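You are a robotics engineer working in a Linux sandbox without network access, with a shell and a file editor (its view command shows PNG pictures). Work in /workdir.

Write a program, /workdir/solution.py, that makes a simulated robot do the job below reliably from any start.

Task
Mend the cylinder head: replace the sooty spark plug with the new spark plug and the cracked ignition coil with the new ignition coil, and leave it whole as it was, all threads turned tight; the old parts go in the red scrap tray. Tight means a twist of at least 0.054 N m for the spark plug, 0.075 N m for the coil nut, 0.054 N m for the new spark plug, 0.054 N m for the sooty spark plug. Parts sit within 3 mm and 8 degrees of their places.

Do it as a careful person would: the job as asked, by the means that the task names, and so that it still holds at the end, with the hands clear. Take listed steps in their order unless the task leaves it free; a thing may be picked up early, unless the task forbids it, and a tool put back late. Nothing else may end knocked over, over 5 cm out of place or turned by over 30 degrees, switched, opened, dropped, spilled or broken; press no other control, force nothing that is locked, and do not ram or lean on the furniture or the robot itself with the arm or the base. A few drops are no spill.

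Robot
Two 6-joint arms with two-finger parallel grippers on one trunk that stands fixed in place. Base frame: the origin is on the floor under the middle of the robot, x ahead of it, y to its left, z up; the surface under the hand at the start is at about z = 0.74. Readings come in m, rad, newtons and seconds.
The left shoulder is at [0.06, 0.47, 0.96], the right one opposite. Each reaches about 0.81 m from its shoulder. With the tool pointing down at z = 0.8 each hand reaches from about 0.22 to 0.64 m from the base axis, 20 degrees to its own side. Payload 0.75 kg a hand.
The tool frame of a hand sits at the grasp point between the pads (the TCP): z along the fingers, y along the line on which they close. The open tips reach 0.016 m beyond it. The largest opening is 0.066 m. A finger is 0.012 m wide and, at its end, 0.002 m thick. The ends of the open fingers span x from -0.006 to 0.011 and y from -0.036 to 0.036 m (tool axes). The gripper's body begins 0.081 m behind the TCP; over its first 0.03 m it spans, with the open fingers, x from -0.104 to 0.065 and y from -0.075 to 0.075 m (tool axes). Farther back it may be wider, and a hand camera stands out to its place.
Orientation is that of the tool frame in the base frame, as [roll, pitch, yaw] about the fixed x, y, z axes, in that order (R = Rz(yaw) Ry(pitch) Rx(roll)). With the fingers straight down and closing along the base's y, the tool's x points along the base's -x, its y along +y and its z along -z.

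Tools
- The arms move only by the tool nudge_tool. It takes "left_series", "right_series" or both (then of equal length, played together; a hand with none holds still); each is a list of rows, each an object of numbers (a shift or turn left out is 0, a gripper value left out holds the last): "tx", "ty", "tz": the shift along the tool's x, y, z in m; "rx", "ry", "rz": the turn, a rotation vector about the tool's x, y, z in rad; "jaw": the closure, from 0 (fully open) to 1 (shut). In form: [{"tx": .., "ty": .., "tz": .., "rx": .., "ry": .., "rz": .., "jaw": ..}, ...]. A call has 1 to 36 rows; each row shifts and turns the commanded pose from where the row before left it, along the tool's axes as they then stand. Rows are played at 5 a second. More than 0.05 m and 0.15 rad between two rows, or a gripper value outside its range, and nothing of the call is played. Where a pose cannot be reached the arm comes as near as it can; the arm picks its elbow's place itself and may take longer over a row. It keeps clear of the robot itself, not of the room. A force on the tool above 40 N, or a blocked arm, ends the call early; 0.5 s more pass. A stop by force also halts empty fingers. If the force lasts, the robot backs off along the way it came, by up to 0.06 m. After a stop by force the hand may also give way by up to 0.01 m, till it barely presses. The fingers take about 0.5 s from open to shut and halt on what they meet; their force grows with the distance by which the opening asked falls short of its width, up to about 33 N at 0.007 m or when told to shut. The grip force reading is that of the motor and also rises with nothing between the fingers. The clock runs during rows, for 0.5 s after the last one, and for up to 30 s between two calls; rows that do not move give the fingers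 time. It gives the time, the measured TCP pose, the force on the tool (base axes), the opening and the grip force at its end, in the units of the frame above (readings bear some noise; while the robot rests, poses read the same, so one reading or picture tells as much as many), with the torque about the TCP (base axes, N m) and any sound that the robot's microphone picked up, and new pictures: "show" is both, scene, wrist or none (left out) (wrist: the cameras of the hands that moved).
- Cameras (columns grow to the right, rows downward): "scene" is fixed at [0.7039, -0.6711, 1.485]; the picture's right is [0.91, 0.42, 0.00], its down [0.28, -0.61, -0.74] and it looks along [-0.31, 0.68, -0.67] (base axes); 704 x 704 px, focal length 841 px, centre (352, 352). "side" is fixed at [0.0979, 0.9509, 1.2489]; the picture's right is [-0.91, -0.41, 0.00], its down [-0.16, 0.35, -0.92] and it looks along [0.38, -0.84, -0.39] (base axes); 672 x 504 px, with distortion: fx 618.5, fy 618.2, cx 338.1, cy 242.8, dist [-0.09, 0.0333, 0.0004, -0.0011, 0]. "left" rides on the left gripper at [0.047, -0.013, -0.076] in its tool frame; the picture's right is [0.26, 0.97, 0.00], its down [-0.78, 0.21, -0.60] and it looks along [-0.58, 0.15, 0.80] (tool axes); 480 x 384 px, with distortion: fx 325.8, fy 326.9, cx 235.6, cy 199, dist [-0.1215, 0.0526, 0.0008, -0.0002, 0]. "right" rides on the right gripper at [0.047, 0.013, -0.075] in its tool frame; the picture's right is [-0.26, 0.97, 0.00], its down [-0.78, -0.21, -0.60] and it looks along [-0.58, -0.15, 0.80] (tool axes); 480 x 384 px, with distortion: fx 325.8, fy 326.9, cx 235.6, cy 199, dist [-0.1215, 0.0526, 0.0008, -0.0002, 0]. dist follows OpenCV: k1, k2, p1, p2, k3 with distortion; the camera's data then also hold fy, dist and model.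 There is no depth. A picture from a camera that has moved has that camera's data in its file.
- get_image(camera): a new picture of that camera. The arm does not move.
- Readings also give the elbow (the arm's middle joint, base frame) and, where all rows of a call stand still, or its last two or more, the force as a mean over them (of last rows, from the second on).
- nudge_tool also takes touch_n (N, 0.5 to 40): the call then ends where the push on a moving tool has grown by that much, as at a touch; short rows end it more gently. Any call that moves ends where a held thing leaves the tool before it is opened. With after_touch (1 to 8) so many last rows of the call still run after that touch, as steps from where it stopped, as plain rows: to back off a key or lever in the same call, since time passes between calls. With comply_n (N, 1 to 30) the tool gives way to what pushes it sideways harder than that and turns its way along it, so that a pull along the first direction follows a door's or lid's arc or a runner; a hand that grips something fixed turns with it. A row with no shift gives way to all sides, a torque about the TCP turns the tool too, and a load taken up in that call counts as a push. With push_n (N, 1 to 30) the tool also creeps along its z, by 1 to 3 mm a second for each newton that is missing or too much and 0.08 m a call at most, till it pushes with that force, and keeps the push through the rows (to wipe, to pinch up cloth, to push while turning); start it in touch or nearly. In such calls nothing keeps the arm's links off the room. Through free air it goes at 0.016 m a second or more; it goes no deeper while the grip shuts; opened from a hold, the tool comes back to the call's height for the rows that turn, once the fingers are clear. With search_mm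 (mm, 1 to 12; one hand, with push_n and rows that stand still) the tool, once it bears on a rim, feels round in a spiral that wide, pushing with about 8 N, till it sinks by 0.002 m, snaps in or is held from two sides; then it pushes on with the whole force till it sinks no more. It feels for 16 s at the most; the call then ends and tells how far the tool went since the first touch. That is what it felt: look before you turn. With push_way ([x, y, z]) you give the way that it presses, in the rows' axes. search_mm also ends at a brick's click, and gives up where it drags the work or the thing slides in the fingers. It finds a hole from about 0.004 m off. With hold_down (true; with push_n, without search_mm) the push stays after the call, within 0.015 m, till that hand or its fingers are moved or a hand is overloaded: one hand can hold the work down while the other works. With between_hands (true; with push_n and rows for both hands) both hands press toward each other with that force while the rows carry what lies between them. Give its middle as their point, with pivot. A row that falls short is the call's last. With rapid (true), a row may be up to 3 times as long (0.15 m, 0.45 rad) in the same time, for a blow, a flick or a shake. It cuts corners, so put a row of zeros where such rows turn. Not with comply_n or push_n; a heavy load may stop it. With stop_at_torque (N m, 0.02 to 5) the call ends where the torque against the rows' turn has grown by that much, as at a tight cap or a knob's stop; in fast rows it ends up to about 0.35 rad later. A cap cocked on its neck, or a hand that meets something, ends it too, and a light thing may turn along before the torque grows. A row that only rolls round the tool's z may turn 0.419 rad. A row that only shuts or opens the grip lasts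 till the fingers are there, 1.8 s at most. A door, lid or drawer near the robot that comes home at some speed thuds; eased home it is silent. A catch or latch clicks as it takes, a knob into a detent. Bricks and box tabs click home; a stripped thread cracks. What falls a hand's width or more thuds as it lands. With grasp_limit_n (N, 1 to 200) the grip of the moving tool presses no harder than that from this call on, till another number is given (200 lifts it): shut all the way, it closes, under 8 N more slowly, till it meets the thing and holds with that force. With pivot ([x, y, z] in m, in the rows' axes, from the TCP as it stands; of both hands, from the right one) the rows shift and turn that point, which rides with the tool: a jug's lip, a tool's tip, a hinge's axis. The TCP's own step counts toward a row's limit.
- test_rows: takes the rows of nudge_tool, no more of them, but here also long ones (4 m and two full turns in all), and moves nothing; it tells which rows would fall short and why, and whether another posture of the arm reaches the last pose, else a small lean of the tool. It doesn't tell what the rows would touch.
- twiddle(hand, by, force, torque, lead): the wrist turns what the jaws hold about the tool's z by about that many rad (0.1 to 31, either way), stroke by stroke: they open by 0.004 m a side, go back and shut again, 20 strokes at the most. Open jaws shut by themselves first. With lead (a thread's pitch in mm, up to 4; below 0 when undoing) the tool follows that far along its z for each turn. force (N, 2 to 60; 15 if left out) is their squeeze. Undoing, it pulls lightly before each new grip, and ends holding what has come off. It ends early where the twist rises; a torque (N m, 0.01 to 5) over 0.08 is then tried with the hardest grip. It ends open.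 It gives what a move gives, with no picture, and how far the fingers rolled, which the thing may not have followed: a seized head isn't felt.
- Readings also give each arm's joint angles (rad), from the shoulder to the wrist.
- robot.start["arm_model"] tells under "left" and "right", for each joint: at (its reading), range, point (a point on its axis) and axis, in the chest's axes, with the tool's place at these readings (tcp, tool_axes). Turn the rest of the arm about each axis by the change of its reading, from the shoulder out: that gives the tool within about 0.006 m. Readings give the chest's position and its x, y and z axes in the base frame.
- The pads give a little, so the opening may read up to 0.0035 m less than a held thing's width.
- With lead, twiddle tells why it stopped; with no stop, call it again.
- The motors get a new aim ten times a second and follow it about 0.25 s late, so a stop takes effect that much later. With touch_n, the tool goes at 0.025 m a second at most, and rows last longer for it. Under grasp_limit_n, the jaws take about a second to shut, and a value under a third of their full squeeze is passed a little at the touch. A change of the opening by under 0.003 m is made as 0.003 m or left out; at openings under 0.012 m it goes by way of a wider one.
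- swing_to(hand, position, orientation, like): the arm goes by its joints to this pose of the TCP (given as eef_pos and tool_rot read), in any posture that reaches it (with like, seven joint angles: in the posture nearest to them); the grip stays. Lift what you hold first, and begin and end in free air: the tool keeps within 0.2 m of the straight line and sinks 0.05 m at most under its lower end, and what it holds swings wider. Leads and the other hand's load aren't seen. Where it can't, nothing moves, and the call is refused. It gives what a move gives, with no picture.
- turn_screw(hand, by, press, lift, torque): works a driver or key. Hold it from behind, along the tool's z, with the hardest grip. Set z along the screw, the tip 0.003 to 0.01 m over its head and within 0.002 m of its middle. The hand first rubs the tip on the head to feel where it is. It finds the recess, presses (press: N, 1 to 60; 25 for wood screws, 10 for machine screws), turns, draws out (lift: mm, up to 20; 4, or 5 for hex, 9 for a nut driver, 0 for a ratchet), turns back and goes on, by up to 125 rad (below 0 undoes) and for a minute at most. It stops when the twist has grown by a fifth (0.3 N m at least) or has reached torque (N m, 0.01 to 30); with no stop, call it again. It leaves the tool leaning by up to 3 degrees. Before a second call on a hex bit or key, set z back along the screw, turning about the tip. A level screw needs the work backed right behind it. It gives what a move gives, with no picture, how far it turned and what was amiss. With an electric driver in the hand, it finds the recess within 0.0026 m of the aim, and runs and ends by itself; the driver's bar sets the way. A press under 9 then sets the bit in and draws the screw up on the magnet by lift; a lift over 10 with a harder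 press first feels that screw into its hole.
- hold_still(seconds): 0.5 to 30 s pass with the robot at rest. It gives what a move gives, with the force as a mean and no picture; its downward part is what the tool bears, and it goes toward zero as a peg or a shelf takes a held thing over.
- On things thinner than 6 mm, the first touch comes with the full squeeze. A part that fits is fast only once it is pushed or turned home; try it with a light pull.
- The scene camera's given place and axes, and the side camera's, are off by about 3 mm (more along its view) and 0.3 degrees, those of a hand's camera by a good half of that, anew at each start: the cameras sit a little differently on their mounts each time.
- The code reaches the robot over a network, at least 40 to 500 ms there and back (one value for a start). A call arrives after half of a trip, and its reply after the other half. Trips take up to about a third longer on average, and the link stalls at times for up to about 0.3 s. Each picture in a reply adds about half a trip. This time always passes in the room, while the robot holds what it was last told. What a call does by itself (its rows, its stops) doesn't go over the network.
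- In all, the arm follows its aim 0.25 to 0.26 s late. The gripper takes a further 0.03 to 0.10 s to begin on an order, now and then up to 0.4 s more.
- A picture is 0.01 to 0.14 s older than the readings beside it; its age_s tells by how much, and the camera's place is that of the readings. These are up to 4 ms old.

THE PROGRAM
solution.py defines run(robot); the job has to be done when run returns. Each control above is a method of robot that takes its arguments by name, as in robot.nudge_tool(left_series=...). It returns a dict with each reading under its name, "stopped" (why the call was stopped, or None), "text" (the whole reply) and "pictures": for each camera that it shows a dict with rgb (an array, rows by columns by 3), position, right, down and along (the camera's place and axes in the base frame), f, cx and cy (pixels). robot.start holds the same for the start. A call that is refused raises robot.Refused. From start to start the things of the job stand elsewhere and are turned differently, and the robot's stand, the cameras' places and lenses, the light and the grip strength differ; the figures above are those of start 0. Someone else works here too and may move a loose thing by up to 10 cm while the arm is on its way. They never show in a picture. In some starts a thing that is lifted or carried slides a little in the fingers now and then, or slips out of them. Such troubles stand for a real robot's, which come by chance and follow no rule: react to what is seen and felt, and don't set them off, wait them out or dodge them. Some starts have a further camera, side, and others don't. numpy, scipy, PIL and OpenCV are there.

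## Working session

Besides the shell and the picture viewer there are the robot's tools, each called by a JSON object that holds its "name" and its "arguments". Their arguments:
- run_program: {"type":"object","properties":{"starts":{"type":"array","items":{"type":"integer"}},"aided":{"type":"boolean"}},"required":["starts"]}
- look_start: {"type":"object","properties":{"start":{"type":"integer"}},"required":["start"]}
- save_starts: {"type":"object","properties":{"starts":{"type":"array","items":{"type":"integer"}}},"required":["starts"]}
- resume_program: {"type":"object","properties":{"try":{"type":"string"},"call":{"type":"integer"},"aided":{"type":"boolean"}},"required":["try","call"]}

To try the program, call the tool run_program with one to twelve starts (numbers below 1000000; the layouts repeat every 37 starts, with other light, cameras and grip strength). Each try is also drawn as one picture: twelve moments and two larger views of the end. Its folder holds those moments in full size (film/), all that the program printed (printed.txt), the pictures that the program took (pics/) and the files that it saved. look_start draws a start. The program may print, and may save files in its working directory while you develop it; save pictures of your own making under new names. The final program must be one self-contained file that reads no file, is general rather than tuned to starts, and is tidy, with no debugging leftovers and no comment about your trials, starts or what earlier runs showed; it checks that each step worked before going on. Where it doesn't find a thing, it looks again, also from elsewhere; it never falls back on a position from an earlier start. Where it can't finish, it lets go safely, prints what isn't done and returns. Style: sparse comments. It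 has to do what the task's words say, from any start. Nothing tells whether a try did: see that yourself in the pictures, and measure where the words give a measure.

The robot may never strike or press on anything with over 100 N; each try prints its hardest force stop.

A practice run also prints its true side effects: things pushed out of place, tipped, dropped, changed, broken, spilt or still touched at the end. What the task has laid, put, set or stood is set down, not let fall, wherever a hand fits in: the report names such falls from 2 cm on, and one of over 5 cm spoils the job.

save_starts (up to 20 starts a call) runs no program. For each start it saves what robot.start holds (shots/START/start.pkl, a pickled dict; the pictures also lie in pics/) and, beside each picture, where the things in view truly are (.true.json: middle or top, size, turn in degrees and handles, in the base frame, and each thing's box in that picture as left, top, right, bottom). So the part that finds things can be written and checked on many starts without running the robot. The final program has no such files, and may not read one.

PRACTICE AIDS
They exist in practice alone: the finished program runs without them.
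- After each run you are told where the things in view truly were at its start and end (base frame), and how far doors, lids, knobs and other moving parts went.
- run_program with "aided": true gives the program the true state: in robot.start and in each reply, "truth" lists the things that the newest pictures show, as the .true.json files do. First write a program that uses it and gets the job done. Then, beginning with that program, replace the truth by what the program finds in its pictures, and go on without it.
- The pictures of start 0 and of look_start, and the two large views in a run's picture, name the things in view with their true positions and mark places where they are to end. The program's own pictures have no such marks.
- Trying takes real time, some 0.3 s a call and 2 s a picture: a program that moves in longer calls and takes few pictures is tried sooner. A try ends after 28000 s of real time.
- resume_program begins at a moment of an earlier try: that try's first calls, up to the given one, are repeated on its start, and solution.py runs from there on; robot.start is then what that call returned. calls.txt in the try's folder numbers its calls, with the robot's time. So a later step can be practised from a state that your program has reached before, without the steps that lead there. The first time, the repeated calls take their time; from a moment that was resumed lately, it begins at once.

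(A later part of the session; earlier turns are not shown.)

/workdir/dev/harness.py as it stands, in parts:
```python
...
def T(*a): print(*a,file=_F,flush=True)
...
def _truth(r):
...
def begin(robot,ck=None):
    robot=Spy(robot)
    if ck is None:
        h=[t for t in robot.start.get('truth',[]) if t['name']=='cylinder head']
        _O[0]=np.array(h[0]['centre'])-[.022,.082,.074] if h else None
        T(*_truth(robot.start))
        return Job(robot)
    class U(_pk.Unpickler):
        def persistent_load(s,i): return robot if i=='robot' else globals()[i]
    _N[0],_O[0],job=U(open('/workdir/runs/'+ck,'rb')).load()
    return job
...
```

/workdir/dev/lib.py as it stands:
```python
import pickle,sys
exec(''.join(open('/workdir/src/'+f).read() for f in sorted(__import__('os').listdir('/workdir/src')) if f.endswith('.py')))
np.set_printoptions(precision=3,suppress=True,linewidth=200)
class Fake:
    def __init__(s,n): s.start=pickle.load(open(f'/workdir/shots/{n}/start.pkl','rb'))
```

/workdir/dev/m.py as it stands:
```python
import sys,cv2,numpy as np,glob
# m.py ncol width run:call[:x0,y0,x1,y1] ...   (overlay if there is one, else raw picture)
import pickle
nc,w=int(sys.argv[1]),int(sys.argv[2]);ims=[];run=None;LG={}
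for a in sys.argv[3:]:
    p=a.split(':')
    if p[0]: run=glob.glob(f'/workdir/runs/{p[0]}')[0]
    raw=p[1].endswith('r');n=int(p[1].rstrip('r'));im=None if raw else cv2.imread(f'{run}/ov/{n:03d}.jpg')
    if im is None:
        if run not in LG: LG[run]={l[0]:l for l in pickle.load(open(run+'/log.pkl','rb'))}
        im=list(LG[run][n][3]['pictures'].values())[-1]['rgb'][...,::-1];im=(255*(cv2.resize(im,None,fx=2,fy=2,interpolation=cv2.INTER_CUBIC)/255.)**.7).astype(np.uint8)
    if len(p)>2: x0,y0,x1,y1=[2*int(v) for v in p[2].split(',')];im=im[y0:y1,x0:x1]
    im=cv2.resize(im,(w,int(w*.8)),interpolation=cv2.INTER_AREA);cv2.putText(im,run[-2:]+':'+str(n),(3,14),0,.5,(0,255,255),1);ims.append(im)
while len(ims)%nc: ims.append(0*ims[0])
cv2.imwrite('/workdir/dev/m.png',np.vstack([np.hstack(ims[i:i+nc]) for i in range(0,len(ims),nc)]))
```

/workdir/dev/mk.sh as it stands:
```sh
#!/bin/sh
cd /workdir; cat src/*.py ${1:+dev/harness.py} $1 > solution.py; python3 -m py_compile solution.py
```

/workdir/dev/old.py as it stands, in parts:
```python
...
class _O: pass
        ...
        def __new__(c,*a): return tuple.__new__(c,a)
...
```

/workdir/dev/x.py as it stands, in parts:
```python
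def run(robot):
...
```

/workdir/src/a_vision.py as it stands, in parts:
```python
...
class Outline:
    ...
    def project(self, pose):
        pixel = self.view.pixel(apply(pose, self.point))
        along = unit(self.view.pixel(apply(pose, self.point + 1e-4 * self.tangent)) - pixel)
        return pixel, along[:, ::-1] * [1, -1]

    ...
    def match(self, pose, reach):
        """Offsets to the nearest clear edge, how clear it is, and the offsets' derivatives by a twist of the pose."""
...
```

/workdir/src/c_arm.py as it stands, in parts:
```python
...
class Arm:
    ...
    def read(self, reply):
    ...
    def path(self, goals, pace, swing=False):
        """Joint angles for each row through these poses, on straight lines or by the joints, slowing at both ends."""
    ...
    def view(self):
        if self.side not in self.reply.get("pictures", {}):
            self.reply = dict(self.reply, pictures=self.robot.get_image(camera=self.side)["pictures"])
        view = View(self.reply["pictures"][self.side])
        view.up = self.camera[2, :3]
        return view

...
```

{"name": "run_program", "arguments": {"starts": [100,101,102,103,104,105,106,107,108,109,110,111], "aided": true}}

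```text
start 100: the program ran to its end; ended at 800 s after 300 calls; force stops 0; side effects: none; picture: runs/015_start100/film.png
truly, at the start (base frame, m): cylinder head middle [0.505, -0.155, 0.814], turned -90.0 degrees; spark plug middle [0.483, -0.073, 0.834], turned -90.0 degrees; ignition coil middle [0.478, -0.076, 0.871], turned -90.0 degrees; coil nut middle [0.452, -0.095, 0.886], turned -90.0 degrees; spark plug middle [0.483, -0.155, 0.834], turned -90.0 degrees; ignition coil middle [0.478, -0.158, 0.871], turned -90.0 degrees; coil nut middle [0.452, -0.177, 0.886], turned -90.0 degrees; new spark plug middle [0.358, -0.245, 0.781], turned -102.0 degrees; new ignition coil middle [0.34, -0.309, 0.778], turned -102.0 degrees; coil nut middle [0.452, -0.259, 0.886], turned -90.0 degrees; sooty spark plug middle [0.483, -0.237, 0.834], turned -90.0 degrees; cracked ignition coil middle [0.478, -0.24, 0.871], turned -90.0 degrees; red scrap tray top [0.44, 0.125, 0.744], turned -90.0 degrees; red scrap tray middle [0.44, 0.125, 0.755], turned -90.0 degrees; spares block middle [0.351, -0.28, 0.754], turned -102.0 degrees
truly, at the end (base frame, m): cylinder head middle [0.505, -0.155, 0.814], turned -90.0 degrees; spark plug middle [0.483, -0.073, 0.834], turned -90.0 degrees; ignition coil middle [0.478, -0.076, 0.871], turned -90.0 degrees; coil nut middle [0.452, -0.095, 0.886], turned -90.0 degrees; spark plug middle [0.483, -0.155, 0.834], turned -90.0 degrees; ignition coil middle [0.478, -0.158, 0.871], turned -90.0 degrees; coil nut middle [0.452, -0.177, 0.886], turned -90.0 degrees; new spark plug middle [0.483, -0.237, 0.834], turned -76.0 degrees; new ignition coil middle [0.478, -0.24, 0.871], turned -90.0 degrees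; coil nut middle [0.452, -0.259, 0.886], turned -61.0 degrees; sooty spark plug middle [0.437, 0.085, 0.751], turned 43.0 degrees; cracked ignition coil middle [0.44, 0.16, 0.76], turned -130.0 degrees; red scrap tray top [0.44, 0.125, 0.744], turned -90.0 degrees; spares block middle [0.348, -0.283, 0.754], turned -103.0 degrees
Mishap: the coil nut slipped out of the fingers
Done

start 101: the program ran to its end; ended at 708 s after 278 calls; force stops 0; side effects: none; picture: runs/015_start101/film.png
truly, at the start (base frame, m): cylinder head middle [0.405, -0.055, 0.814], turned -90.0 degrees; spark plug middle [0.383, 0.027, 0.834], turned -90.0 degrees; ignition coil middle [0.378, 0.024, 0.871], turned -90.0 degrees; coil nut middle [0.352, 0.005, 0.886], turned -90.0 degrees; spark plug middle [0.383, -0.055, 0.834], turned -90.0 degrees; ignition coil middle [0.378, -0.058, 0.871], turned -90.0 degrees; coil nut middle [0.352, -0.077, 0.886], turned -90.0 degrees; new spark plug middle [0.494, -0.269, 0.781], turned -128.0 degrees; new ignition coil middle [0.45, -0.319, 0.778], turned -128.0 degrees; coil nut middle [0.352, -0.159, 0.886], turned -90.0 degrees; sooty spark plug middle [0.383, -0.137, 0.834], turned -90.0 degrees; cracked ignition coil middle [0.378, -0.14, 0.871], turned -90.0 degrees; red scrap tray top [0.34, 0.225, 0.744], turned -90.0 degrees; red scrap tray middle [0.34, 0.225, 0.755], turned -90.0 degrees; spares block middle [0.472, -0.298, 0.754], turned -128.0 degrees; leaflet middle [0.625, 0.177, 0.873], turned -79.0 degrees
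truly, at the end (base frame, m): cylinder head middle [0.405, -0.055, 0.814], turned -90.0 degrees; spark plug middle [0.383, 0.027, 0.834], turned -90.0 degrees; ignition coil middle [0.378, 0.024, 0.871], turned -90.0 degrees; coil nut middle [0.352, 0.005, 0.886], turned -90.0 degrees; spark plug middle [0.383, -0.055, 0.834], turned -90.0 degrees; ignition coil middle [0.378, -0.058, 0.871], turned -90.0 degrees; coil nut middle [0.352, -0.077, 0.886], turned -90.0 degrees; new spark plug middle [0.383, -0.137, 0.834], turned -81.0 degrees; new ignition coil middle [0.378, -0.14, 0.871], turned -90.0 degrees; coil nut middle [0.352, -0.159, 0.886], turned -1.0 degrees; sooty spark plug middle [0.335, 0.187, 0.751], turned 45.0 degrees; cracked ignition coil middle [0.341, 0.262, 0.76], turned -128.0 degrees; red scrap tray top [0.34, 0.225, 0.744], turned -90.0 degrees; spares block middle [0.47, -0.299, 0.754], turned -128.0 degrees; red scrap tray middle [0.34, 0.225, 0.755], turned -90.0 degrees
Mishap: a move was refused: row 1 steps farther than a row can; nothing moved
Done

start 102: the program ran to its end; ended at 722 s after 295 calls; force stops 0; side effects: none; picture: runs/015_start102/film.png
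truly, at the start (base frame, m): cylinder head middle [0.505, -0.055, 0.814], turned -90.0 degrees; spark plug middle [0.483, 0.027, 0.834], turned -90.0 degrees; ignition coil middle [0.478, 0.024, 0.871], turned -90.0 degrees; coil nut middle [0.452, 0.005, 0.886], turned -90.0 degrees; spark plug middle [0.483, -0.055, 0.834], turned -90.0 degrees; ignition coil middle [0.478, -0.058, 0.871], turned -90.0 degrees; coil nut middle [0.452, -0.077, 0.886], turned -90.0 degrees; new spark plug middle [0.412, -0.259, 0.781], turned -66.0 degrees; new ignition coil middle [0.434, -0.322, 0.778], turned -66.0 degrees; coil nut middle [0.452, -0.159, 0.886], turned -90.0 degrees; sooty spark plug middle [0.483, -0.137, 0.834], turned -90.0 degrees; cracked ignition coil middle [0.478, -0.14, 0.871], turned -90.0 degrees; red scrap tray top [0.44, 0.225, 0.744], turned -90.0 degrees; red scrap tray middle [0.44, 0.225, 0.755], turned -90.0 degrees; spares block middle [0.426, -0.292, 0.754], turned -66.0 degrees
truly, at the end (base frame, m): cylinder head middle [0.505, -0.055, 0.814], turned -90.0 degrees; spark plug middle [0.483, 0.027, 0.834], turned -90.0 degrees; ignition coil middle [0.478, 0.024, 0.871], turned -90.0 degrees; coil nut middle [0.452, 0.005, 0.886], turned -90.0 degrees; spark plug middle [0.483, -0.055, 0.834], turned -90.0 degrees; ignition coil middle [0.478, -0.058, 0.871], turned -90.0 degrees; coil nut middle [0.452, -0.077, 0.886], turned -90.0 degrees; new spark plug middle [0.483, -0.137, 0.834], turned -28.0 degrees; new ignition coil middle [0.478, -0.14, 0.871], turned -90.0 degrees; coil nut middle [0.452, -0.159, 0.886], turned 1.0 degrees; sooty spark plug middle [0.44, 0.193, 0.751], turned 52.0 degrees; cracked ignition coil middle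 [0.437, 0.262, 0.76], turned -119.0 degrees; red scrap tray top [0.44, 0.225, 0.744], turned -90.0 degrees; spares block middle [0.423, -0.293, 0.754], turned -66.0 degrees; red scrap tray middle [0.44, 0.225, 0.755], turned -90.0 degrees
Done

start 103: the program ran to its end; ended at 751 s after 270 calls; force stops 0; side effects: none; picture: runs/015_start103/film.png
truly, at the start (base frame, m): cylinder head middle [0.455, -0.055, 0.814], turned -90.0 degrees; spark plug middle [0.433, 0.027, 0.834], turned -90.0 degrees; ignition coil middle [0.428, 0.024, 0.871], turned -90.0 degrees; coil nut middle [0.402, 0.005, 0.886], turned -90.0 degrees; spark plug middle [0.433, -0.055, 0.834], turned -90.0 degrees; ignition coil middle [0.428, -0.058, 0.871], turned -90.0 degrees; coil nut middle [0.402, -0.077, 0.886], turned -90.0 degrees; new spark plug middle [0.42, -0.316, 0.781], turned -50.0 degrees; new ignition coil middle [0.459, -0.371, 0.778], turned -50.0 degrees; coil nut middle [0.402, -0.159, 0.886], turned -90.0 degrees; sooty spark plug middle [0.433, -0.137, 0.834], turned -90.0 degrees; cracked ignition coil middle [0.428, -0.14, 0.871], turned -90.0 degrees; red scrap tray top [0.39, 0.225, 0.744], turned -90.0 degrees; red scrap tray middle [0.39, 0.225, 0.755], turned -90.0 degrees; spares block middle [0.443, -0.344, 0.754], turned -50.0 degrees
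truly, at the end (base frame, m): cylinder head middle [0.455, -0.055, 0.814], turned -90.0 degrees; spark plug middle [0.433, 0.027, 0.834], turned -90.0 degrees; ignition coil middle [0.428, 0.024, 0.871], turned -90.0 degrees; coil nut middle [0.402, 0.005, 0.886], turned -90.0 degrees; spark plug middle [0.433, -0.055, 0.834], turned -90.0 degrees; ignition coil middle [0.428, -0.058, 0.871], turned -90.0 degrees; coil nut middle [0.402, -0.077, 0.886], turned -90.0 degrees; new spark plug middle [0.433, -0.137, 0.834], turned -6.0 degrees; new ignition coil middle [0.428, -0.14, 0.871], turned -90.0 degrees; coil nut middle [0.402, -0.159, 0.886], turned -3.0 degrees; sooty spark plug middle [0.389, 0.188, 0.751], turned 48.0 degrees; cracked ignition coil middle [0.389, 0.261, 0.76], turned -123.0 degrees; red scrap tray top [0.39, 0.225, 0.744], turned -90.0 degrees; spares block middle [0.44, -0.345, 0.754], turned -50.0 degrees; red scrap tray middle [0.39, 0.225, 0.755], turned -90.0 degrees
Done

start 104: the program ran to its end; ended at 740 s after 284 calls; force stops 0; side effects: none; picture: runs/015_start104/film.png
truly, at the start (base frame, m): cylinder head middle [0.455, -0.005, 0.814], turned -90.0 degrees; spark plug middle [0.433, 0.077, 0.834], turned -90.0 degrees; ignition coil middle [0.428, 0.074, 0.871], turned -90.0 degrees; coil nut middle [0.402, 0.055, 0.886], turned -90.0 degrees; spark plug middle [0.433, -0.005, 0.834], turned -90.0 degrees; ignition coil middle [0.428, -0.008, 0.871], turned -90.0 degrees; coil nut middle [0.402, -0.027, 0.886], turned -90.0 degrees; new spark plug middle [0.465, -0.247, 0.781], turned -113.0 degrees; new ignition coil middle [0.434, -0.307, 0.778], turned -113.0 degrees; coil nut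 middle [0.402, -0.109, 0.886], turned -90.0 degrees; sooty spark plug middle [0.433, -0.087, 0.834], turned -90.0 degrees; cracked ignition coil middle [0.428, -0.09, 0.871], turned -90.0 degrees; red scrap tray top [0.39, 0.275, 0.744], turned -90.0 degrees; spares block middle [0.45, -0.28, 0.754], turned -113.0 degrees; red scrap tray middle [0.39, 0.275, 0.755], turned -90.0 degrees; leaflet middle [0.665, 0.21, 0.873], turned -82.0 degrees
truly, at the end (base frame, m): cylinder head middle [0.455, -0.005, 0.814], turned -90.0 degrees; spark plug middle [0.433, 0.077, 0.834], turned -90.0 degrees; ignition coil middle [0.428, 0.074, 0.871], turned -90.0 degrees; coil nut middle [0.402, 0.055, 0.886], turned -90.0 degrees; spark plug middle [0.433, -0.005, 0.834], turned -90.0 degrees; ignition coil middle [0.428, -0.008, 0.871], turned -90.0 degrees; coil nut middle [0.402, -0.027, 0.886], turned -90.0 degrees; new spark plug middle [0.433, -0.087, 0.834], turned -66.0 degrees; new ignition coil middle [0.428, -0.09, 0.871], turned -89.0 degrees; coil nut middle [0.402, -0.109, 0.886], turned 1.0 degrees; sooty spark plug middle [0.389, 0.235, 0.751], turned 54.0 degrees; cracked ignition coil middle [0.391, 0.311, 0.76], turned -117.0 degrees; red scrap tray top [0.39, 0.275, 0.744], turned -90.0 degrees; red scrap tray middle [0.39, 0.275, 0.755], turned -90.0 degrees; spares block middle [0.448, -0.281, 0.754], turned -114.0 degrees
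Done

start 105: the program ran to its end; ended at 72 s after 26 calls; force stops 0; side effects: none; picture: runs/015_start105/film.png
truly, at the start (base frame, m): cylinder head middle [0.405, -0.055, 0.814], turned -90.0 degrees; spark plug middle [0.383, 0.027, 0.834], turned -90.0 degrees; ignition coil middle [0.378, 0.024, 0.871], turned -90.0 degrees; coil nut middle [0.352, 0.005, 0.886], turned -90.0 degrees; spark plug middle [0.383, -0.055, 0.834], turned -90.0 degrees; ignition coil middle [0.378, -0.058, 0.871], turned -90.0 degrees; coil nut middle [0.352, -0.077, 0.886], turned -90.0 degrees; new spark plug middle [0.449, -0.273, 0.781], turned -103.0 degrees; new ignition coil middle [0.429, -0.337, 0.778], turned -103.0 degrees; coil nut middle [0.352, -0.159, 0.886], turned -90.0 degrees; sooty spark plug middle [0.383, -0.137, 0.834], turned -90.0 degrees; cracked ignition coil middle [0.378, -0.14, 0.871], turned -90.0 degrees; red scrap tray top [0.34, 0.225, 0.744], turned -90.0 degrees; red scrap tray middle [0.34, 0.225, 0.755], turned -90.0 degrees; spares block middle [0.441, -0.308, 0.754], turned -103.0 degrees; leaflet middle [0.562, 0.307, 0.873], turned -95.0 degrees
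truly, at the end (base frame, m): cylinder head middle [0.405, -0.055, 0.814], turned -90.0 degrees; spark plug middle [0.383, 0.027, 0.834], turned -90.0 degrees; ignition coil middle [0.378, 0.024, 0.871], turned -90.0 degrees; coil nut middle [0.352, 0.005, 0.886], turned -90.0 degrees; spark plug middle [0.383, -0.055, 0.834], turned -90.0 degrees; ignition coil middle [0.378, -0.058, 0.871], turned -90.0 degrees; coil nut middle [0.352, -0.077, 0.886], turned -90.0 degrees; new spark plug middle [0.449, -0.273, 0.781], turned -103.0 degrees; new ignition coil middle [0.429, -0.337, 0.778], turned -103.0 degrees; coil nut middle [0.352, -0.159, 0.886], turned -90.0 degrees; sooty spark plug middle [0.383, -0.137, 0.834], turned -90.0 degrees; cracked ignition coil middle [0.378, -0.14, 0.871], turned -90.0 degrees; red scrap tray top [0.34, 0.225, 0.744], turned -90.0 degrees; spares block middle [0.441, -0.308, 0.754], turned -103.0 degrees; leaflet middle [0.562, 0.307, 0.873], turned -95.0 degrees; red scrap tray middle [0.34, 0.225, 0.755], turned -90.0 degrees
Stopped the left camera did not find the head

start 106: the program ran to its end; ended at 747 s after 290 calls; force stops 0; side effects: none; picture: runs/015_start106/film.png
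truly, at the start (base frame, m): cylinder head middle [0.405, -0.105, 0.814], turned -90.0 degrees; spark plug middle [0.383, -0.023, 0.834], turned -90.0 degrees; ignition coil middle [0.378, -0.026, 0.871], turned -90.0 degrees; coil nut middle [0.352, -0.045, 0.886], turned -90.0 degrees; spark plug middle [0.383, -0.105, 0.834], turned -90.0 degrees; ignition coil middle [0.378, -0.108, 0.871], turned -90.0 degrees; coil nut middle [0.352, -0.127, 0.886], turned -90.0 degrees; new spark plug middle [0.47, -0.325, 0.781], turned -101.0 degrees; new ignition coil middle [0.453, -0.389, 0.778], turned -101.0 degrees; coil nut middle [0.352, -0.209, 0.886], turned -90.0 degrees; sooty spark plug middle [0.383, -0.187, 0.834], turned -90.0 degrees; cracked ignition coil middle [0.378, -0.19, 0.871], turned -90.0 degrees; red scrap tray top [0.34, 0.175, 0.744], turned -90.0 degrees; red scrap tray middle [0.34, 0.175, 0.755], turned -90.0 degrees; leaflet middle [0.616, 0.128, 0.873], turned -89.0 degrees; spares block middle [0.463, -0.36, 0.754], turned -101.0 degrees
truly, at the end (base frame, m): cylinder head middle [0.405, -0.105, 0.814], turned -90.0 degrees; spark plug middle [0.383, -0.023, 0.834], turned -90.0 degrees; ignition coil middle [0.378, -0.026, 0.871], turned -90.0 degrees; coil nut middle [0.352, -0.045, 0.886], turned -90.0 degrees; spark plug middle [0.383, -0.105, 0.834], turned -90.0 degrees; ignition coil middle [0.378, -0.108, 0.871], turned -90.0 degrees; coil nut middle [0.352, -0.127, 0.886], turned -90.0 degrees; new spark plug middle [0.383, -0.187, 0.834], turned -58.0 degrees; new ignition coil middle [0.378, -0.19, 0.871], turned -89.0 degrees; coil nut middle [0.352, -0.209, 0.886], turned -62.0 degrees; sooty spark plug middle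 [0.339, 0.14, 0.751], turned 41.0 degrees; cracked ignition coil middle [0.341, 0.21, 0.76], turned -131.0 degrees; red scrap tray top [0.34, 0.175, 0.744], turned -90.0 degrees; spares block middle [0.462, -0.361, 0.754], turned -101.0 degrees; red scrap tray middle [0.34, 0.175, 0.755], turned -90.0 degrees
Done

start 107: the program ran to its end; ended at 858 s after 314 calls; force stops 0; side effects: none; picture: runs/015_start107/film.png
truly, at the start (base frame, m): cylinder head middle [0.455, -0.005, 0.814], turned -90.0 degrees; spark plug middle [0.433, 0.077, 0.834], turned -90.0 degrees; ignition coil middle [0.428, 0.074, 0.871], turned -90.0 degrees; coil nut middle [0.402, 0.055, 0.886], turned -90.0 degrees; spark plug middle [0.433, -0.005, 0.834], turned -90.0 degrees; ignition coil middle [0.428, -0.008, 0.871], turned -90.0 degrees; coil nut middle [0.402, -0.027, 0.886], turned -90.0 degrees; new spark plug middle [0.395, -0.192, 0.781], turned -117.0 degrees; new ignition coil middle [0.361, -0.249, 0.778], turned -117.0 degrees; coil nut middle [0.402, -0.109, 0.886], turned -90.0 degrees; sooty spark plug middle [0.433, -0.087, 0.834], turned -90.0 degrees; cracked ignition coil middle [0.428, -0.09, 0.871], turned -90.0 degrees; red scrap tray top [0.39, 0.275, 0.744], turned -90.0 degrees; spares block middle [0.379, -0.224, 0.754], turned -117.0 degrees; red scrap tray middle [0.39, 0.275, 0.755], turned -90.0 degrees
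truly, at the end (base frame, m): cylinder head middle [0.455, -0.005, 0.814], turned -90.0 degrees; spark plug middle [0.433, 0.077, 0.834], turned -90.0 degrees; ignition coil middle [0.428, 0.074, 0.871], turned -90.0 degrees; coil nut middle [0.402, 0.055, 0.886], turned -90.0 degrees; spark plug middle [0.433, -0.005, 0.834], turned -90.0 degrees; ignition coil middle [0.428, -0.008, 0.871], turned -90.0 degrees; coil nut middle [0.402, -0.027, 0.886], turned -90.0 degrees; new spark plug middle [0.433, -0.087, 0.834], turned -73.0 degrees; new ignition coil middle [0.428, -0.09, 0.871], turned -89.0 degrees; coil nut middle [0.402, -0.109, 0.886], turned -62.0 degrees; sooty spark plug middle [0.392, 0.241, 0.751], turned 55.0 degrees; cracked ignition coil middle [0.391, 0.31, 0.76], turned -116.0 degrees; red scrap tray top [0.39, 0.275, 0.744], turned -90.0 degrees; red scrap tray middle [0.39, 0.275, 0.755], turned -90.0 degrees; spares block middle [0.378, -0.225, 0.754], turned -117.0 degrees; leaflet middle [0.653, 0.283, 0.873], turned -80.0 degrees
Done

start 108: the program ran to its end; ended at 783 s after 288 calls; force stops 0; side effects: none; picture: runs/015_start108/film.png
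truly, at the start (base frame, m): cylinder head middle [0.505, -0.055, 0.814], turned -90.0 degrees; spark plug middle [0.483, 0.027, 0.834], turned -90.0 degrees; ignition coil middle [0.478, 0.024, 0.871], turned -90.0 degrees; coil nut middle [0.452, 0.005, 0.886], turned -90.0 degrees; spark plug middle [0.483, -0.055, 0.834], turned -90.0 degrees; ignition coil middle [0.478, -0.058, 0.871], turned -90.0 degrees; coil nut middle [0.452, -0.077, 0.886], turned -90.0 degrees; new spark plug middle [0.467, -0.273, 0.781], turned -125.0 degrees; new ignition coil middle [0.424, -0.324, 0.778], turned -125.0 degrees; coil nut middle [0.452, -0.159, 0.886], turned -90.0 degrees; sooty spark plug middle [0.483, -0.137, 0.834], turned -90.0 degrees; cracked ignition coil middle [0.478, -0.14, 0.871], turned -90.0 degrees; red scrap tray top [0.44, 0.225, 0.744], turned -90.0 degrees; spares block middle [0.446, -0.302, 0.754], turned -125.0 degrees; red scrap tray middle [0.44, 0.225, 0.755], turned -90.0 degrees
truly, at the end (base frame, m): cylinder head middle [0.505, -0.055, 0.814], turned -90.0 degrees; spark plug middle [0.483, 0.027, 0.834], turned -90.0 degrees; ignition coil middle [0.478, 0.024, 0.871], turned -90.0 degrees; coil nut middle [0.452, 0.005, 0.886], turned -90.0 degrees; spark plug middle [0.483, -0.055, 0.834], turned -90.0 degrees; ignition coil middle [0.478, -0.058, 0.871], turned -90.0 degrees; coil nut middle [0.452, -0.077, 0.886], turned -90.0 degrees; new spark plug middle [0.483, -0.137, 0.834], turned -90.0 degrees; new ignition coil middle [0.478, -0.14, 0.871], turned -90.0 degrees; coil nut middle [0.452, -0.159, 0.886], turned -2.0 degrees; sooty spark plug middle [0.439, 0.192, 0.751], turned 39.0 degrees; cracked ignition coil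 middle [0.442, 0.262, 0.76], turned -120.0 degrees; red scrap tray top [0.44, 0.225, 0.744], turned -90.0 degrees; spares block middle [0.44, -0.304, 0.754], turned -125.0 degrees; red scrap tray middle [0.44, 0.225, 0.755], turned -90.0 degrees
Done

start 109: the program ran to its end; ended at 749 s after 285 calls; force stops 0; side effects: none; picture: runs/015_start109/film.png
truly, at the start (base frame, m): cylinder head middle [0.455, -0.155, 0.814], turned -90.0 degrees; spark plug middle [0.433, -0.073, 0.834], turned -90.0 degrees; ignition coil middle [0.428, -0.076, 0.871], turned -90.0 degrees; coil nut middle [0.402, -0.095, 0.886], turned -90.0 degrees; spark plug middle [0.433, -0.155, 0.834], turned -90.0 degrees; ignition coil middle [0.428, -0.158, 0.871], turned -90.0 degrees; coil nut middle [0.402, -0.177, 0.886], turned -90.0 degrees; new spark plug middle [0.468, -0.419, 0.781], turned -83.0 degrees; new ignition coil middle [0.471, -0.486, 0.778], turned -83.0 degrees; coil nut middle [0.402, -0.259, 0.886], turned -90.0 degrees; sooty spark plug middle [0.433, -0.237, 0.834], turned -90.0 degrees; cracked ignition coil middle [0.428, -0.24, 0.871], turned -90.0 degrees; red scrap tray top [0.39, 0.125, 0.744], turned -90.0 degrees; red scrap tray middle [0.39, 0.125, 0.755], turned -90.0 degrees; spares block middle [0.472, -0.454, 0.754], turned -83.0 degrees
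truly, at the end (base frame, m): cylinder head middle [0.455, -0.155, 0.814], turned -90.0 degrees; spark plug middle [0.433, -0.073, 0.834], turned -90.0 degrees; ignition coil middle [0.428, -0.076, 0.871], turned -90.0 degrees; coil nut middle [0.402, -0.095, 0.886], turned -90.0 degrees; spark plug middle [0.433, -0.155, 0.834], turned -90.0 degrees; ignition coil middle [0.428, -0.158, 0.871], turned -90.0 degrees; coil nut middle [0.402, -0.177, 0.886], turned -90.0 degrees; new spark plug middle [0.433, -0.237, 0.834], turned -52.0 degrees; new ignition coil middle [0.428, -0.24, 0.871], turned -90.0 degrees; coil nut middle [0.402, -0.259, 0.886], turned -63.0 degrees; sooty spark plug middle [0.392, 0.093, 0.751], turned 41.0 degrees; cracked ignition coil middle [0.385, 0.161, 0.76], turned -134.0 degrees; red scrap tray top [0.39, 0.125, 0.744], turned -90.0 degrees; spares block middle [0.47, -0.454, 0.754], turned -84.0 degrees; red scrap tray middle [0.39, 0.125, 0.755], turned -90.0 degrees
Done

start 110: the program ran to its end; ended at 753 s after 278 calls; force stops 0; side effects: none; picture: runs/015_start110/film.png
truly, at the start (base frame, m): cylinder head middle [0.455, -0.005, 0.814], turned -90.0 degrees; spark plug middle [0.433, 0.077, 0.834], turned -90.0 degrees; ignition coil middle [0.428, 0.074, 0.871], turned -90.0 degrees; coil nut middle [0.402, 0.055, 0.886], turned -90.0 degrees; spark plug middle [0.433, -0.005, 0.834], turned -90.0 degrees; ignition coil middle [0.428, -0.008, 0.871], turned -90.0 degrees; coil nut middle [0.402, -0.027, 0.886], turned -90.0 degrees; new spark plug middle [0.353, -0.206, 0.781], turned -104.0 degrees; new ignition coil middle [0.333, -0.27, 0.778], turned -104.0 degrees; coil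 nut middle [0.402, -0.109, 0.886], turned -90.0 degrees; sooty spark plug middle [0.433, -0.087, 0.834], turned -90.0 degrees; cracked ignition coil middle [0.428, -0.09, 0.871], turned -90.0 degrees; red scrap tray top [0.39, 0.275, 0.744], turned -90.0 degrees; red scrap tray middle [0.39, 0.275, 0.755], turned -90.0 degrees; spares block middle [0.344, -0.241, 0.754], turned -104.0 degrees
truly, at the end (base frame, m): cylinder head middle [0.455, -0.005, 0.814], turned -90.0 degrees; spark plug middle [0.433, 0.077, 0.834], turned -90.0 degrees; ignition coil middle [0.428, 0.074, 0.871], turned -90.0 degrees; coil nut middle [0.402, 0.055, 0.886], turned -90.0 degrees; spark plug middle [0.433, -0.005, 0.834], turned -90.0 degrees; ignition coil middle [0.428, -0.008, 0.871], turned -90.0 degrees; coil nut middle [0.402, -0.027, 0.886], turned -90.0 degrees; new spark plug middle [0.433, -0.087, 0.834], turned -57.0 degrees; new ignition coil middle [0.428, -0.09, 0.871], turned -90.0 degrees; coil nut middle [0.467, -0.254, 0.745], turned 90.0 degrees; sooty spark plug middle [0.384, 0.233, 0.751], turned 46.0 degrees; cracked ignition coil middle [0.389, 0.313, 0.76], turned -116.0 degrees; red scrap tray top [0.39, 0.275, 0.744], turned -90.0 degrees; red scrap tray middle [0.39, 0.275, 0.755], turned -90.0 degrees; spares block middle [0.343, -0.242, 0.754], turned -103.0 degrees
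Mishap: a move was refused: row 1 steps farther than a row can; nothing moved
Mishap: a move was refused: row 1 steps farther than a row can; nothing moved
Mishap: a move was refused: row 1 steps farther than a row can; nothing moved
Mishap: a move was refused: row 1 steps farther than a row can; nothing moved
Mishap: a move was refused: row 1 steps farther than a row can; nothing moved
Mishap: a move was refused: row 1 steps farther than a row can; nothing moved
Mishap: a move was refused: row 1 steps farther than a row can; nothing moved
Stopped the coil nut could not be dealt with

start 111: the program ran to its end; ended at 839 s after 322 calls; force stops 0; side effects: none; picture: runs/015_start111/film.png
truly, at the start (base frame, m): cylinder head middle [0.455, -0.005, 0.814], turned -90.0 degrees; spark plug middle [0.433, 0.077, 0.834], turned -90.0 degrees; ignition coil middle [0.428, 0.074, 0.871], turned -90.0 degrees; coil nut middle [0.402, 0.055, 0.886], turned -90.0 degrees; spark plug middle [0.433, -0.005, 0.834], turned -90.0 degrees; ignition coil middle [0.428, -0.008, 0.871], turned -90.0 degrees; coil nut middle [0.402, -0.027, 0.886], turned -90.0 degrees; new spark plug middle [0.418, -0.25, 0.781], turned -82.0 degrees; new ignition coil middle [0.422, -0.317, 0.778], turned -82.0 degrees; coil nut middle [0.402, -0.109, 0.886], turned -90.0 degrees; sooty spark plug middle [0.433, -0.087, 0.834], turned -90.0 degrees; cracked ignition coil middle [0.428, -0.09, 0.871], turned -90.0 degrees; red scrap tray top [0.39, 0.275, 0.744], turned -90.0 degrees; red scrap tray middle [0.39, 0.275, 0.755], turned -90.0 degrees; spares block middle [0.423, -0.286, 0.754], turned -82.0 degrees
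truly, at the end (base frame, m): cylinder head middle [0.455, -0.005, 0.814], turned -90.0 degrees; spark plug middle [0.433, 0.077, 0.834], turned -90.0 degrees; ignition coil middle [0.428, 0.074, 0.871], turned -90.0 degrees; coil nut middle [0.402, 0.055, 0.886], turned -90.0 degrees; spark plug middle [0.433, -0.005, 0.834], turned -90.0 degrees; ignition coil middle [0.428, -0.008, 0.871], turned -90.0 degrees; coil nut middle [0.402, -0.027, 0.886], turned -90.0 degrees; new spark plug middle [0.433, -0.087, 0.834], turned -37.0 degrees; new ignition coil middle [0.428, -0.09, 0.871], turned -89.0 degrees; sooty spark plug middle [0.388, 0.239, 0.751], turned 55.0 degrees; cracked ignition coil middle [0.387, 0.313, 0.76], turned -117.0 degrees; red scrap tray top [0.39, 0.275, 0.744], turned -90.0 degrees; spares block middle [0.42, -0.288, 0.754], turned -83.0 degrees; red scrap tray middle [0.39, 0.275, 0.755], turned -90.0 degrees; leaflet middle [0.696, 0.34, 0.873], turned -92.0 degrees
Mishap: the new ignition coil slipped out of the fingers
Done
```

```bash
cd /workdir; cat runs/015_start105/trace.txt | tail -42 | cut -c1-170; for s in 101 110; do grep -B6 -A14 -m1 "PRINT Mishap" runs/015_start$s/trace.txt | cut -c1-170 | grep -v "~~~\|\^\^"; done; grep "CN<" runs/015_start111/trace.txt | tail -3 | cut -c1-170
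```

```text
    at [-124.9 -155.8  308.9] miss [ 0.9 -0.3  0.3] 0.4
    footprint [  51.7 -165.9    0. ] -15 1.21
    fit17 n200 q0.87 d [ 4.5 -0.4  1.5  0.2 -0.5  1.9]
    fit17 n176 q0.45 d [-4.2  0.3  1.7 -0.   0.   2.1]
#13 43s L ready_left  1r g66.0 F[0 0 0] T0.02
    fit8 n276 q1.00 d [-1.1  0.9  2.4  0.2 -0.2  0.1]
#14 44s L ready_left  1r g24.1 F[1 0 0] T0.0
    fit8 n307 q0.94 d [ 0.1 -0.  -0.1  0.  -0.1 -0. ]
#15 45s L ready_left  1r g45.2 F[0 0 0] T0.0
    fit8 n283 q0.94 d [-0. -0.  0. -0. -0. -0.]
#16 46s L ready_left  1r g66.0 F[0 0 0] T-0.03
    fit8 n277 q1.00 d [-0.1  0.   0.   0.   0.   0. ]
#17 49s L ready_left  10r g66.0 F[ 0  1 -1] T-0.02
    at [-42.4 340.3 289.8] miss [-1.2 -0.7  1.2] 0.7
    fit68 n732 q0.28 d [ 9.   2.6  3.1 -0.1 -3.2 -1.1]
#18 52s L ready_left  11r g66.0 F[ 1 -1  1] T0.03
    at [-75.5 260.8 286.5] miss [-0.4 -1.8 -2.1] 0.5
    fit68 n571 q0.26 d [ 6.6 -7.3 17.1 -1.9 -0.5 -1.5]
#19 57s L ready_left  17r g66.0 F[ 2 -3  1] T-0.03
    at [-14.8 257.9 286.5] miss [ 0.3 -1.7 -2.1] 0.2
    fit68 n1143 q0.21 d [ 0.9  2.1 -0.1 -0.  -0.8 -1.1]
#20 61s L ready_left  11r g66.0 F[ 2 -4  1] T0.02
    at [-71.  292.9 289.4] miss [2.6 0.4 0.8] 0.5
    fit68 n883 q0.27 d [15.2 -0.9 14.  -1.  -4.  -1.3]
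PRINT Stopped the left camera did not find the head @ 20
Traceback (most recent call last):
  File "solution.py", line 1792, in run
    look()
    ~~~~^^
  File "solution.py", line 982, in ready_left
    raise Trouble("the left camera did not find the head")
<run_path>.Trouble: the left camera did not find the head
#21 62s L leave  1r g66.0 F[ 2 -2  1] T0.0
#22 64s L leave  7r g66.0 F[-1  1 -2] T-0.01
    at [-72.3 294.5 329.2] miss [-0.8  1.4 -0.2] 0.2
#23 67s L stand_by  11r g66.0 F[0 0 0] T-0.01
    at [-31.3 580.4 330.3] miss [-2.  -0.3  1.7] 1.0
#24 68s R leave  1r g66.0 F[0 0 0] T-0.01
#25 70s R leave  7r g66.0 F[0 0 0] T0.01
    at [-125.6 -157.3  349.3] miss [-0.6 -0.6 -0.2] 0.3
#26 72s R stand_by  7r g66.0 F[1 1 1] T-0.02
    at [ -72.8 -298.4  327.5] miss [ 0.  -0.2 -1.1] 0.9
    accept coil nut bench [ -60.3 -180.3    5.5] t0 h-151
#216 538s R reach_for  16r g24.8 F[0 0 0] T-0.01
    at [ -60.  -178.8   50.9] miss [0.4 1.5 0.1] 0.6
    fit3 n104 q0.72 d [ 0.3  0.   0.1 -0.   0.   2.8]
    fit3 n97 q0.72 d [ 0.7 -0.1  1.5 -0.1  1.2  2.9]
    accept coil nut bench [ -60.6 -180.5    5.6] t0 h152
PRINT Mishap: a move was refused: row 1 steps farther than a row can; nothing moved @ 217
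Traceback (most recent call last):
  File "solution.py", line 1696, in f
    r=getattr(s._r,n)(**k); _LOG.append((_N[0],n,k,r))
Refused: row 1 steps farther than a row can; nothing moved

During handling of the above exception, another exception occurred:

Traceback (most recent call last):
  File "solution.py", line 652, in follow
    accept coil nut bench [  32.7 -167.     5.5] t0 h-151
#211 559s R reach_for  8r g25.3 F[2 0 0] T0.01
    at [  31.5 -164.6   50.4] miss [-1.2  2.4 -0.4] 0.5
    fit3 n109 q0.85 d [-0.4 -0.1  0.1 -0.   0.   3.4]
    fit3 n110 q0.85 d [-0.  -0.3  1.2 -0.8  0.3  2.7]
    accept coil nut bench [  33.  -166.7    5.6] t0 h152
PRINT Mishap: a move was refused: row 1 steps farther than a row can; nothing moved @ 212
Traceback (most recent call last):
  File "solution.py", line 1696, in f
    r=getattr(s._r,n)(**k); _LOG.append((_N[0],n,k,r))
Refused: row 1 steps farther than a row can; nothing moved

During handling of the above exception, another exception occurred:

Traceback (most recent call last):
  File "solution.py", line 652, in follow
#311 820s R feel_seat  3r g12.0 F[1 1 1] T0.16 z163.8 r0.70 CN<-31,-22,146 y6 t0>
#312 821s R feel_seat  2r g12.0 F[1 1 1] T0.13 z163.8 r0.77 CN<-31,-22,146 y2 t0>
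#313 822s R feel_seat  2r g12.0 F[0 0 1] T0.15 z163.8 r0.84 CN<-31,-22,146 y-2 t0>
```

View /workdir/runs/015_start111/film.png

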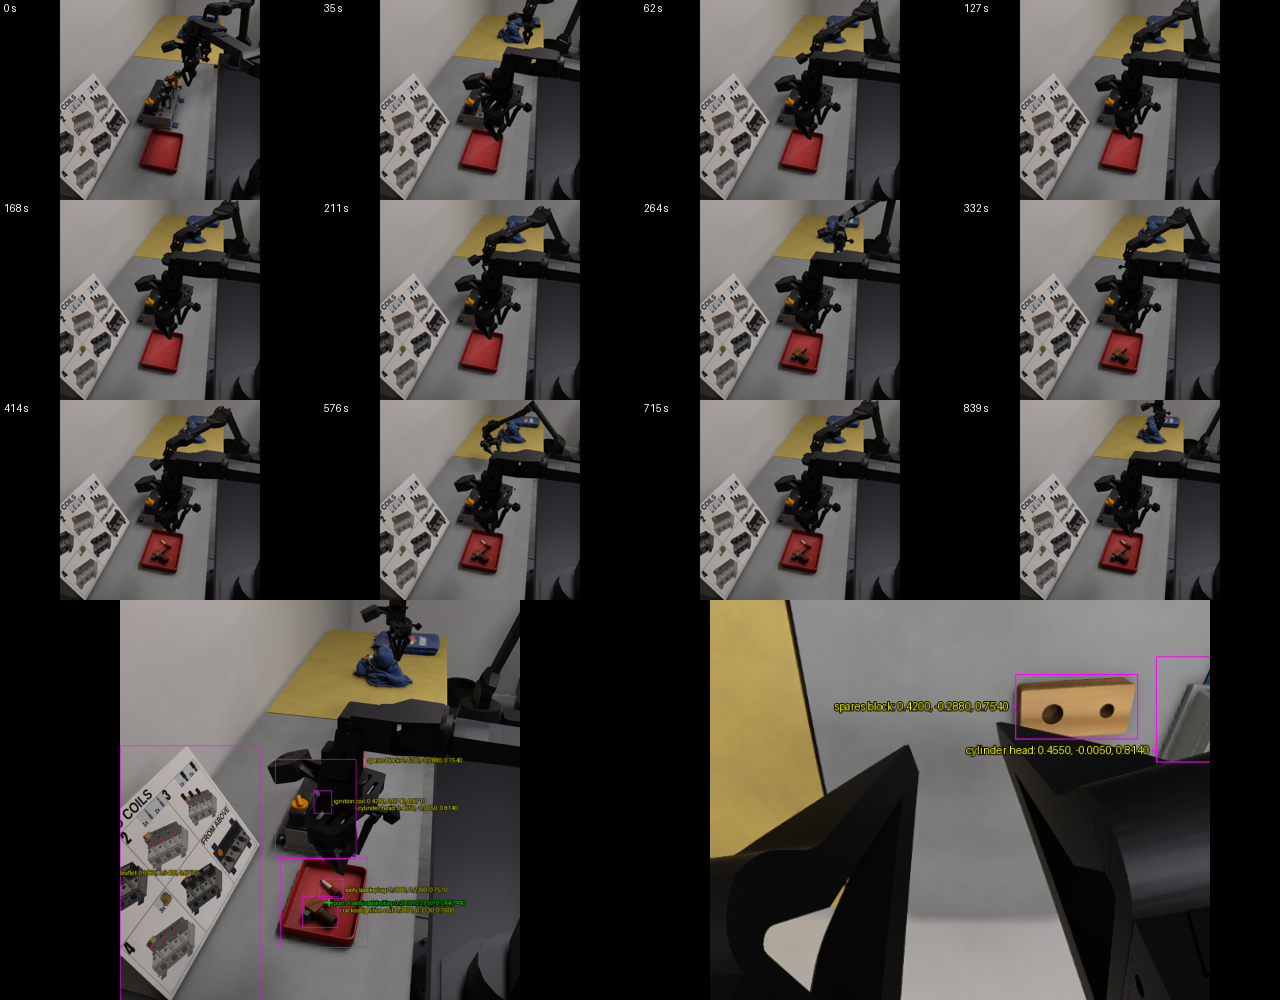

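```bash
cd /workdir && python3 dev/m.py 2 560 015_start105:17r :18r :19r :20r; for s in runs/015_*; do echo $s $(grep -A2 "L ready_left.*[0-9][0-9]r\|L ready_left  [5-9]r" $s/trace.txt | grep fit68 | cut -c10-70); done
```

```text
runs/015_start100 n845 q0.68 d [14.1 -2.6 9.3 -0.9 -0.5 0.9] n279 q0.59 d [-0.4 0.6 0.1 0.1 -0.2 0. ]
runs/015_start101 n855 q0.67 d [ 4.4 -5.2 6.9 -0.9 -0.1 1.2] n641 q0.80 d [-1.4 0.5 0.3 -0. 0.2 0. ]
runs/015_start102 n1062 q0.80 d [14.4 13.6 -2.5 1.4 -1.7 1.6] n644 q0.76 d [-1.4 0.9 0.6 -0. -0.1 0.1]
runs/015_start103 n1107 q0.76 d [ 27.5 25.1 -15.2 3.2 -1.2 2. ] n573 q0.78 d [-4.4 0.7 -0.3 -0. -0.1 0. ]
runs/015_start104 n1187 q0.73 d [-29.2 -8.8 3. -1. 1.5 -4.3] n698 q0.83 d [ 4.5 -2.1 0.7 -0.1 -0.1 -0. ]
runs/015_start105 n732 q0.28 d [ 9. 2.6 3.1 -0.1 -3.2 -1.1] n571 q0.26 d [ 6.6 -7.3 17.1 -1.9 -0.5 -1.5] n1143 q0.21 d [ 0.9 2.1 -0.1 -0. -0.8 -1.1] n883 q0.27 d [15.2 -0.9 14. -1. -4. -1.3]
runs/015_start106 n636 q0.70 d [ -5.6 13.6 -24.8 3.9 -1.9 -2.6] n540 q0.72 d [ 0.1 1. -1.1 0.1 0.2 0.1]
runs/015_start107 n1210 q0.75 d [-21.6 -7.8 7.2 -1.5 2. -2. ] n702 q0.83 d [ 4.1 -2.6 0.8 -0.1 -0.2 -0.1]
runs/015_start108 n1088 q0.71 d [ 2.8 2.7 -0.6 -0.4 1.7 1.2] n677 q0.74 d [-1.5 1.6 -1.7 0.2 0.1 -0. ]
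runs/015_start109 n638 q0.68 d [-14.6 -28.9 24.5 -2.8 -0.9 -3. ] n260 q0.76 d [ 0.4 -0. -0.1 0. 0.1 0. ]
runs/015_start110 n1238 q0.76 d [21.3 5.4 1. 0.7 -2.7 2.8] n708 q0.84 d [-4.5 1.1 -1.3 0. 0.2 -0.1]
runs/015_start111 n1233 q0.72 d [-5.6 3.5 2.1 -1.3 2.6 2.5] n680 q0.81 d [ 0.2 -1.1 0.5 -0.1 -0.1 -0.1]
```

View /workdir/dev/m.png

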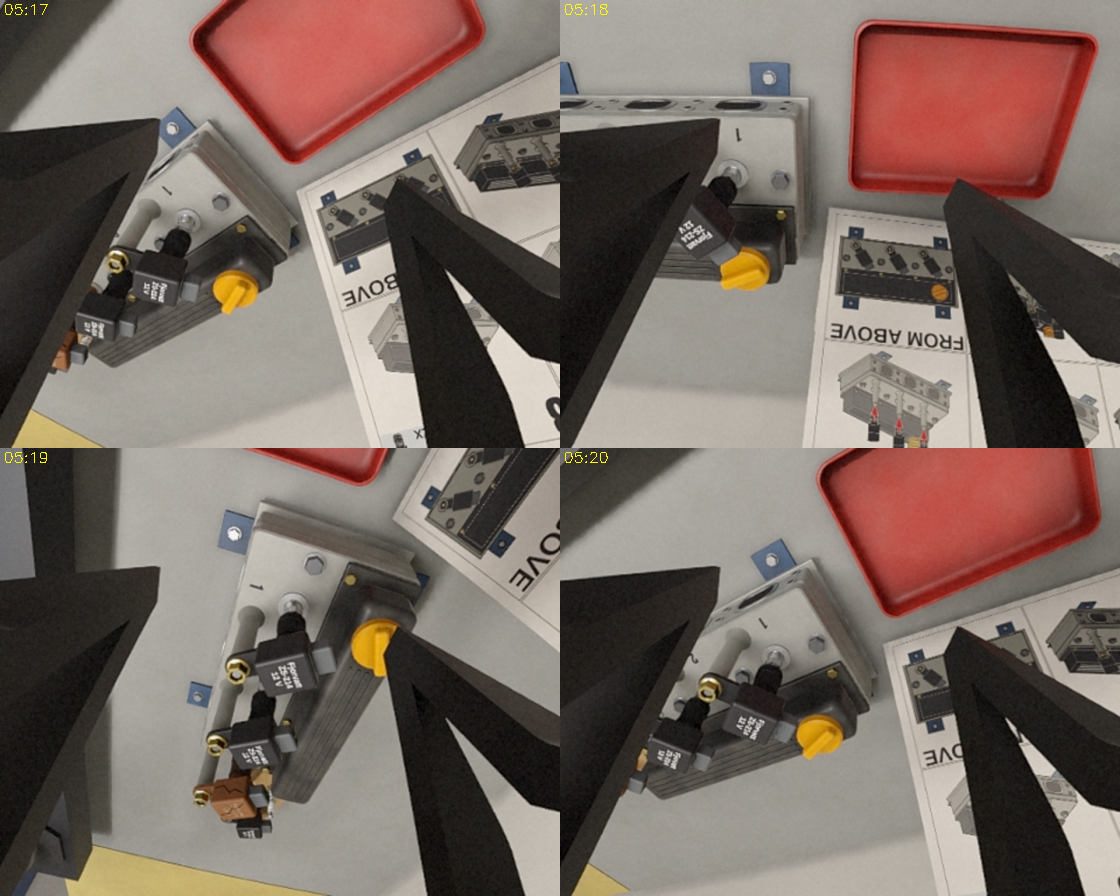

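```bash
cd /workdir && cat > dev/rp.py <<'E'
exec(open('/workdir/dev/lib.py').read())
import time,glob,os
class Replay:
    """returns the logged replies in order"""
    class Refused(Exception): pass
    def __init__(s,run,first=0):
        s.L={l[0]:l for l in pickle.load(open(f'/workdir/runs/{run}/log.pkl','rb'))};s.n=first
        n=run.split('start')[1].split('_')[0];p=f'/workdir/runs/{run}/start.pkl'
        s.start=pickle.load(open(p if os.path.exists(p) else f'/workdir/shots/{n}/start.pkl','rb'))
    def __getattr__(s,n):
        def f(**k): s.n+=1;assert s.L[s.n][1]==n,(s.n,n);return s.L[s.n][3]
        return f
def load(run,ck):
    R=Replay.__new__(Replay);R.L={l[0]:l for l in pickle.load(open(f'/workdir/runs/{run}/log.pkl','rb'))}
    class U(pickle.Unpickler):
        def persistent_load(s,i): return R if i=='robot' else globals()[i]
    R.n,O,job=U(open(f'/workdir/runs/{run}/ck_{ck}.pkl','rb')).load();return job,R,O
def draw(view,fits,k=2):
    im=(255*(cv2.resize(view.rgb[...,::-1],None,fx=k,fy=k,interpolation=cv2.INTER_CUBIC)/255.)**0.7).astype(np.uint8)
    for o,pose in fits:
        off,st,_=o.match(pose,1.5)
        for u,a,s in zip(o.project(pose)[0],off,st):
            cv2.circle(im,tuple(np.round(((u+0.5)*k-0.5)*16).astype(int)),14,(0,255,0) if s>0.3 and abs(a)<0.9 else (0,0,255),-1,cv2.LINE_AA,4)
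    return im
E
python3 - <<'E'
s=open('dev/harness.py').read()
s=s.replace("        T(*_truth(robot.start))\n","        T(*_truth(robot.start));_pk.dump(robot.start,open('start.pkl','wb'))\n")
open('dev/harness.py','w').write(s)
E
```

```text
(no output)
```

{"name": "save_starts", "arguments": {"starts": [105]}}

```text
shots/105: start.pkl, pics/000_scene.true.json, pics/000_right.true.json, pics/000_left.true.json, pics/000_side.true.json
```

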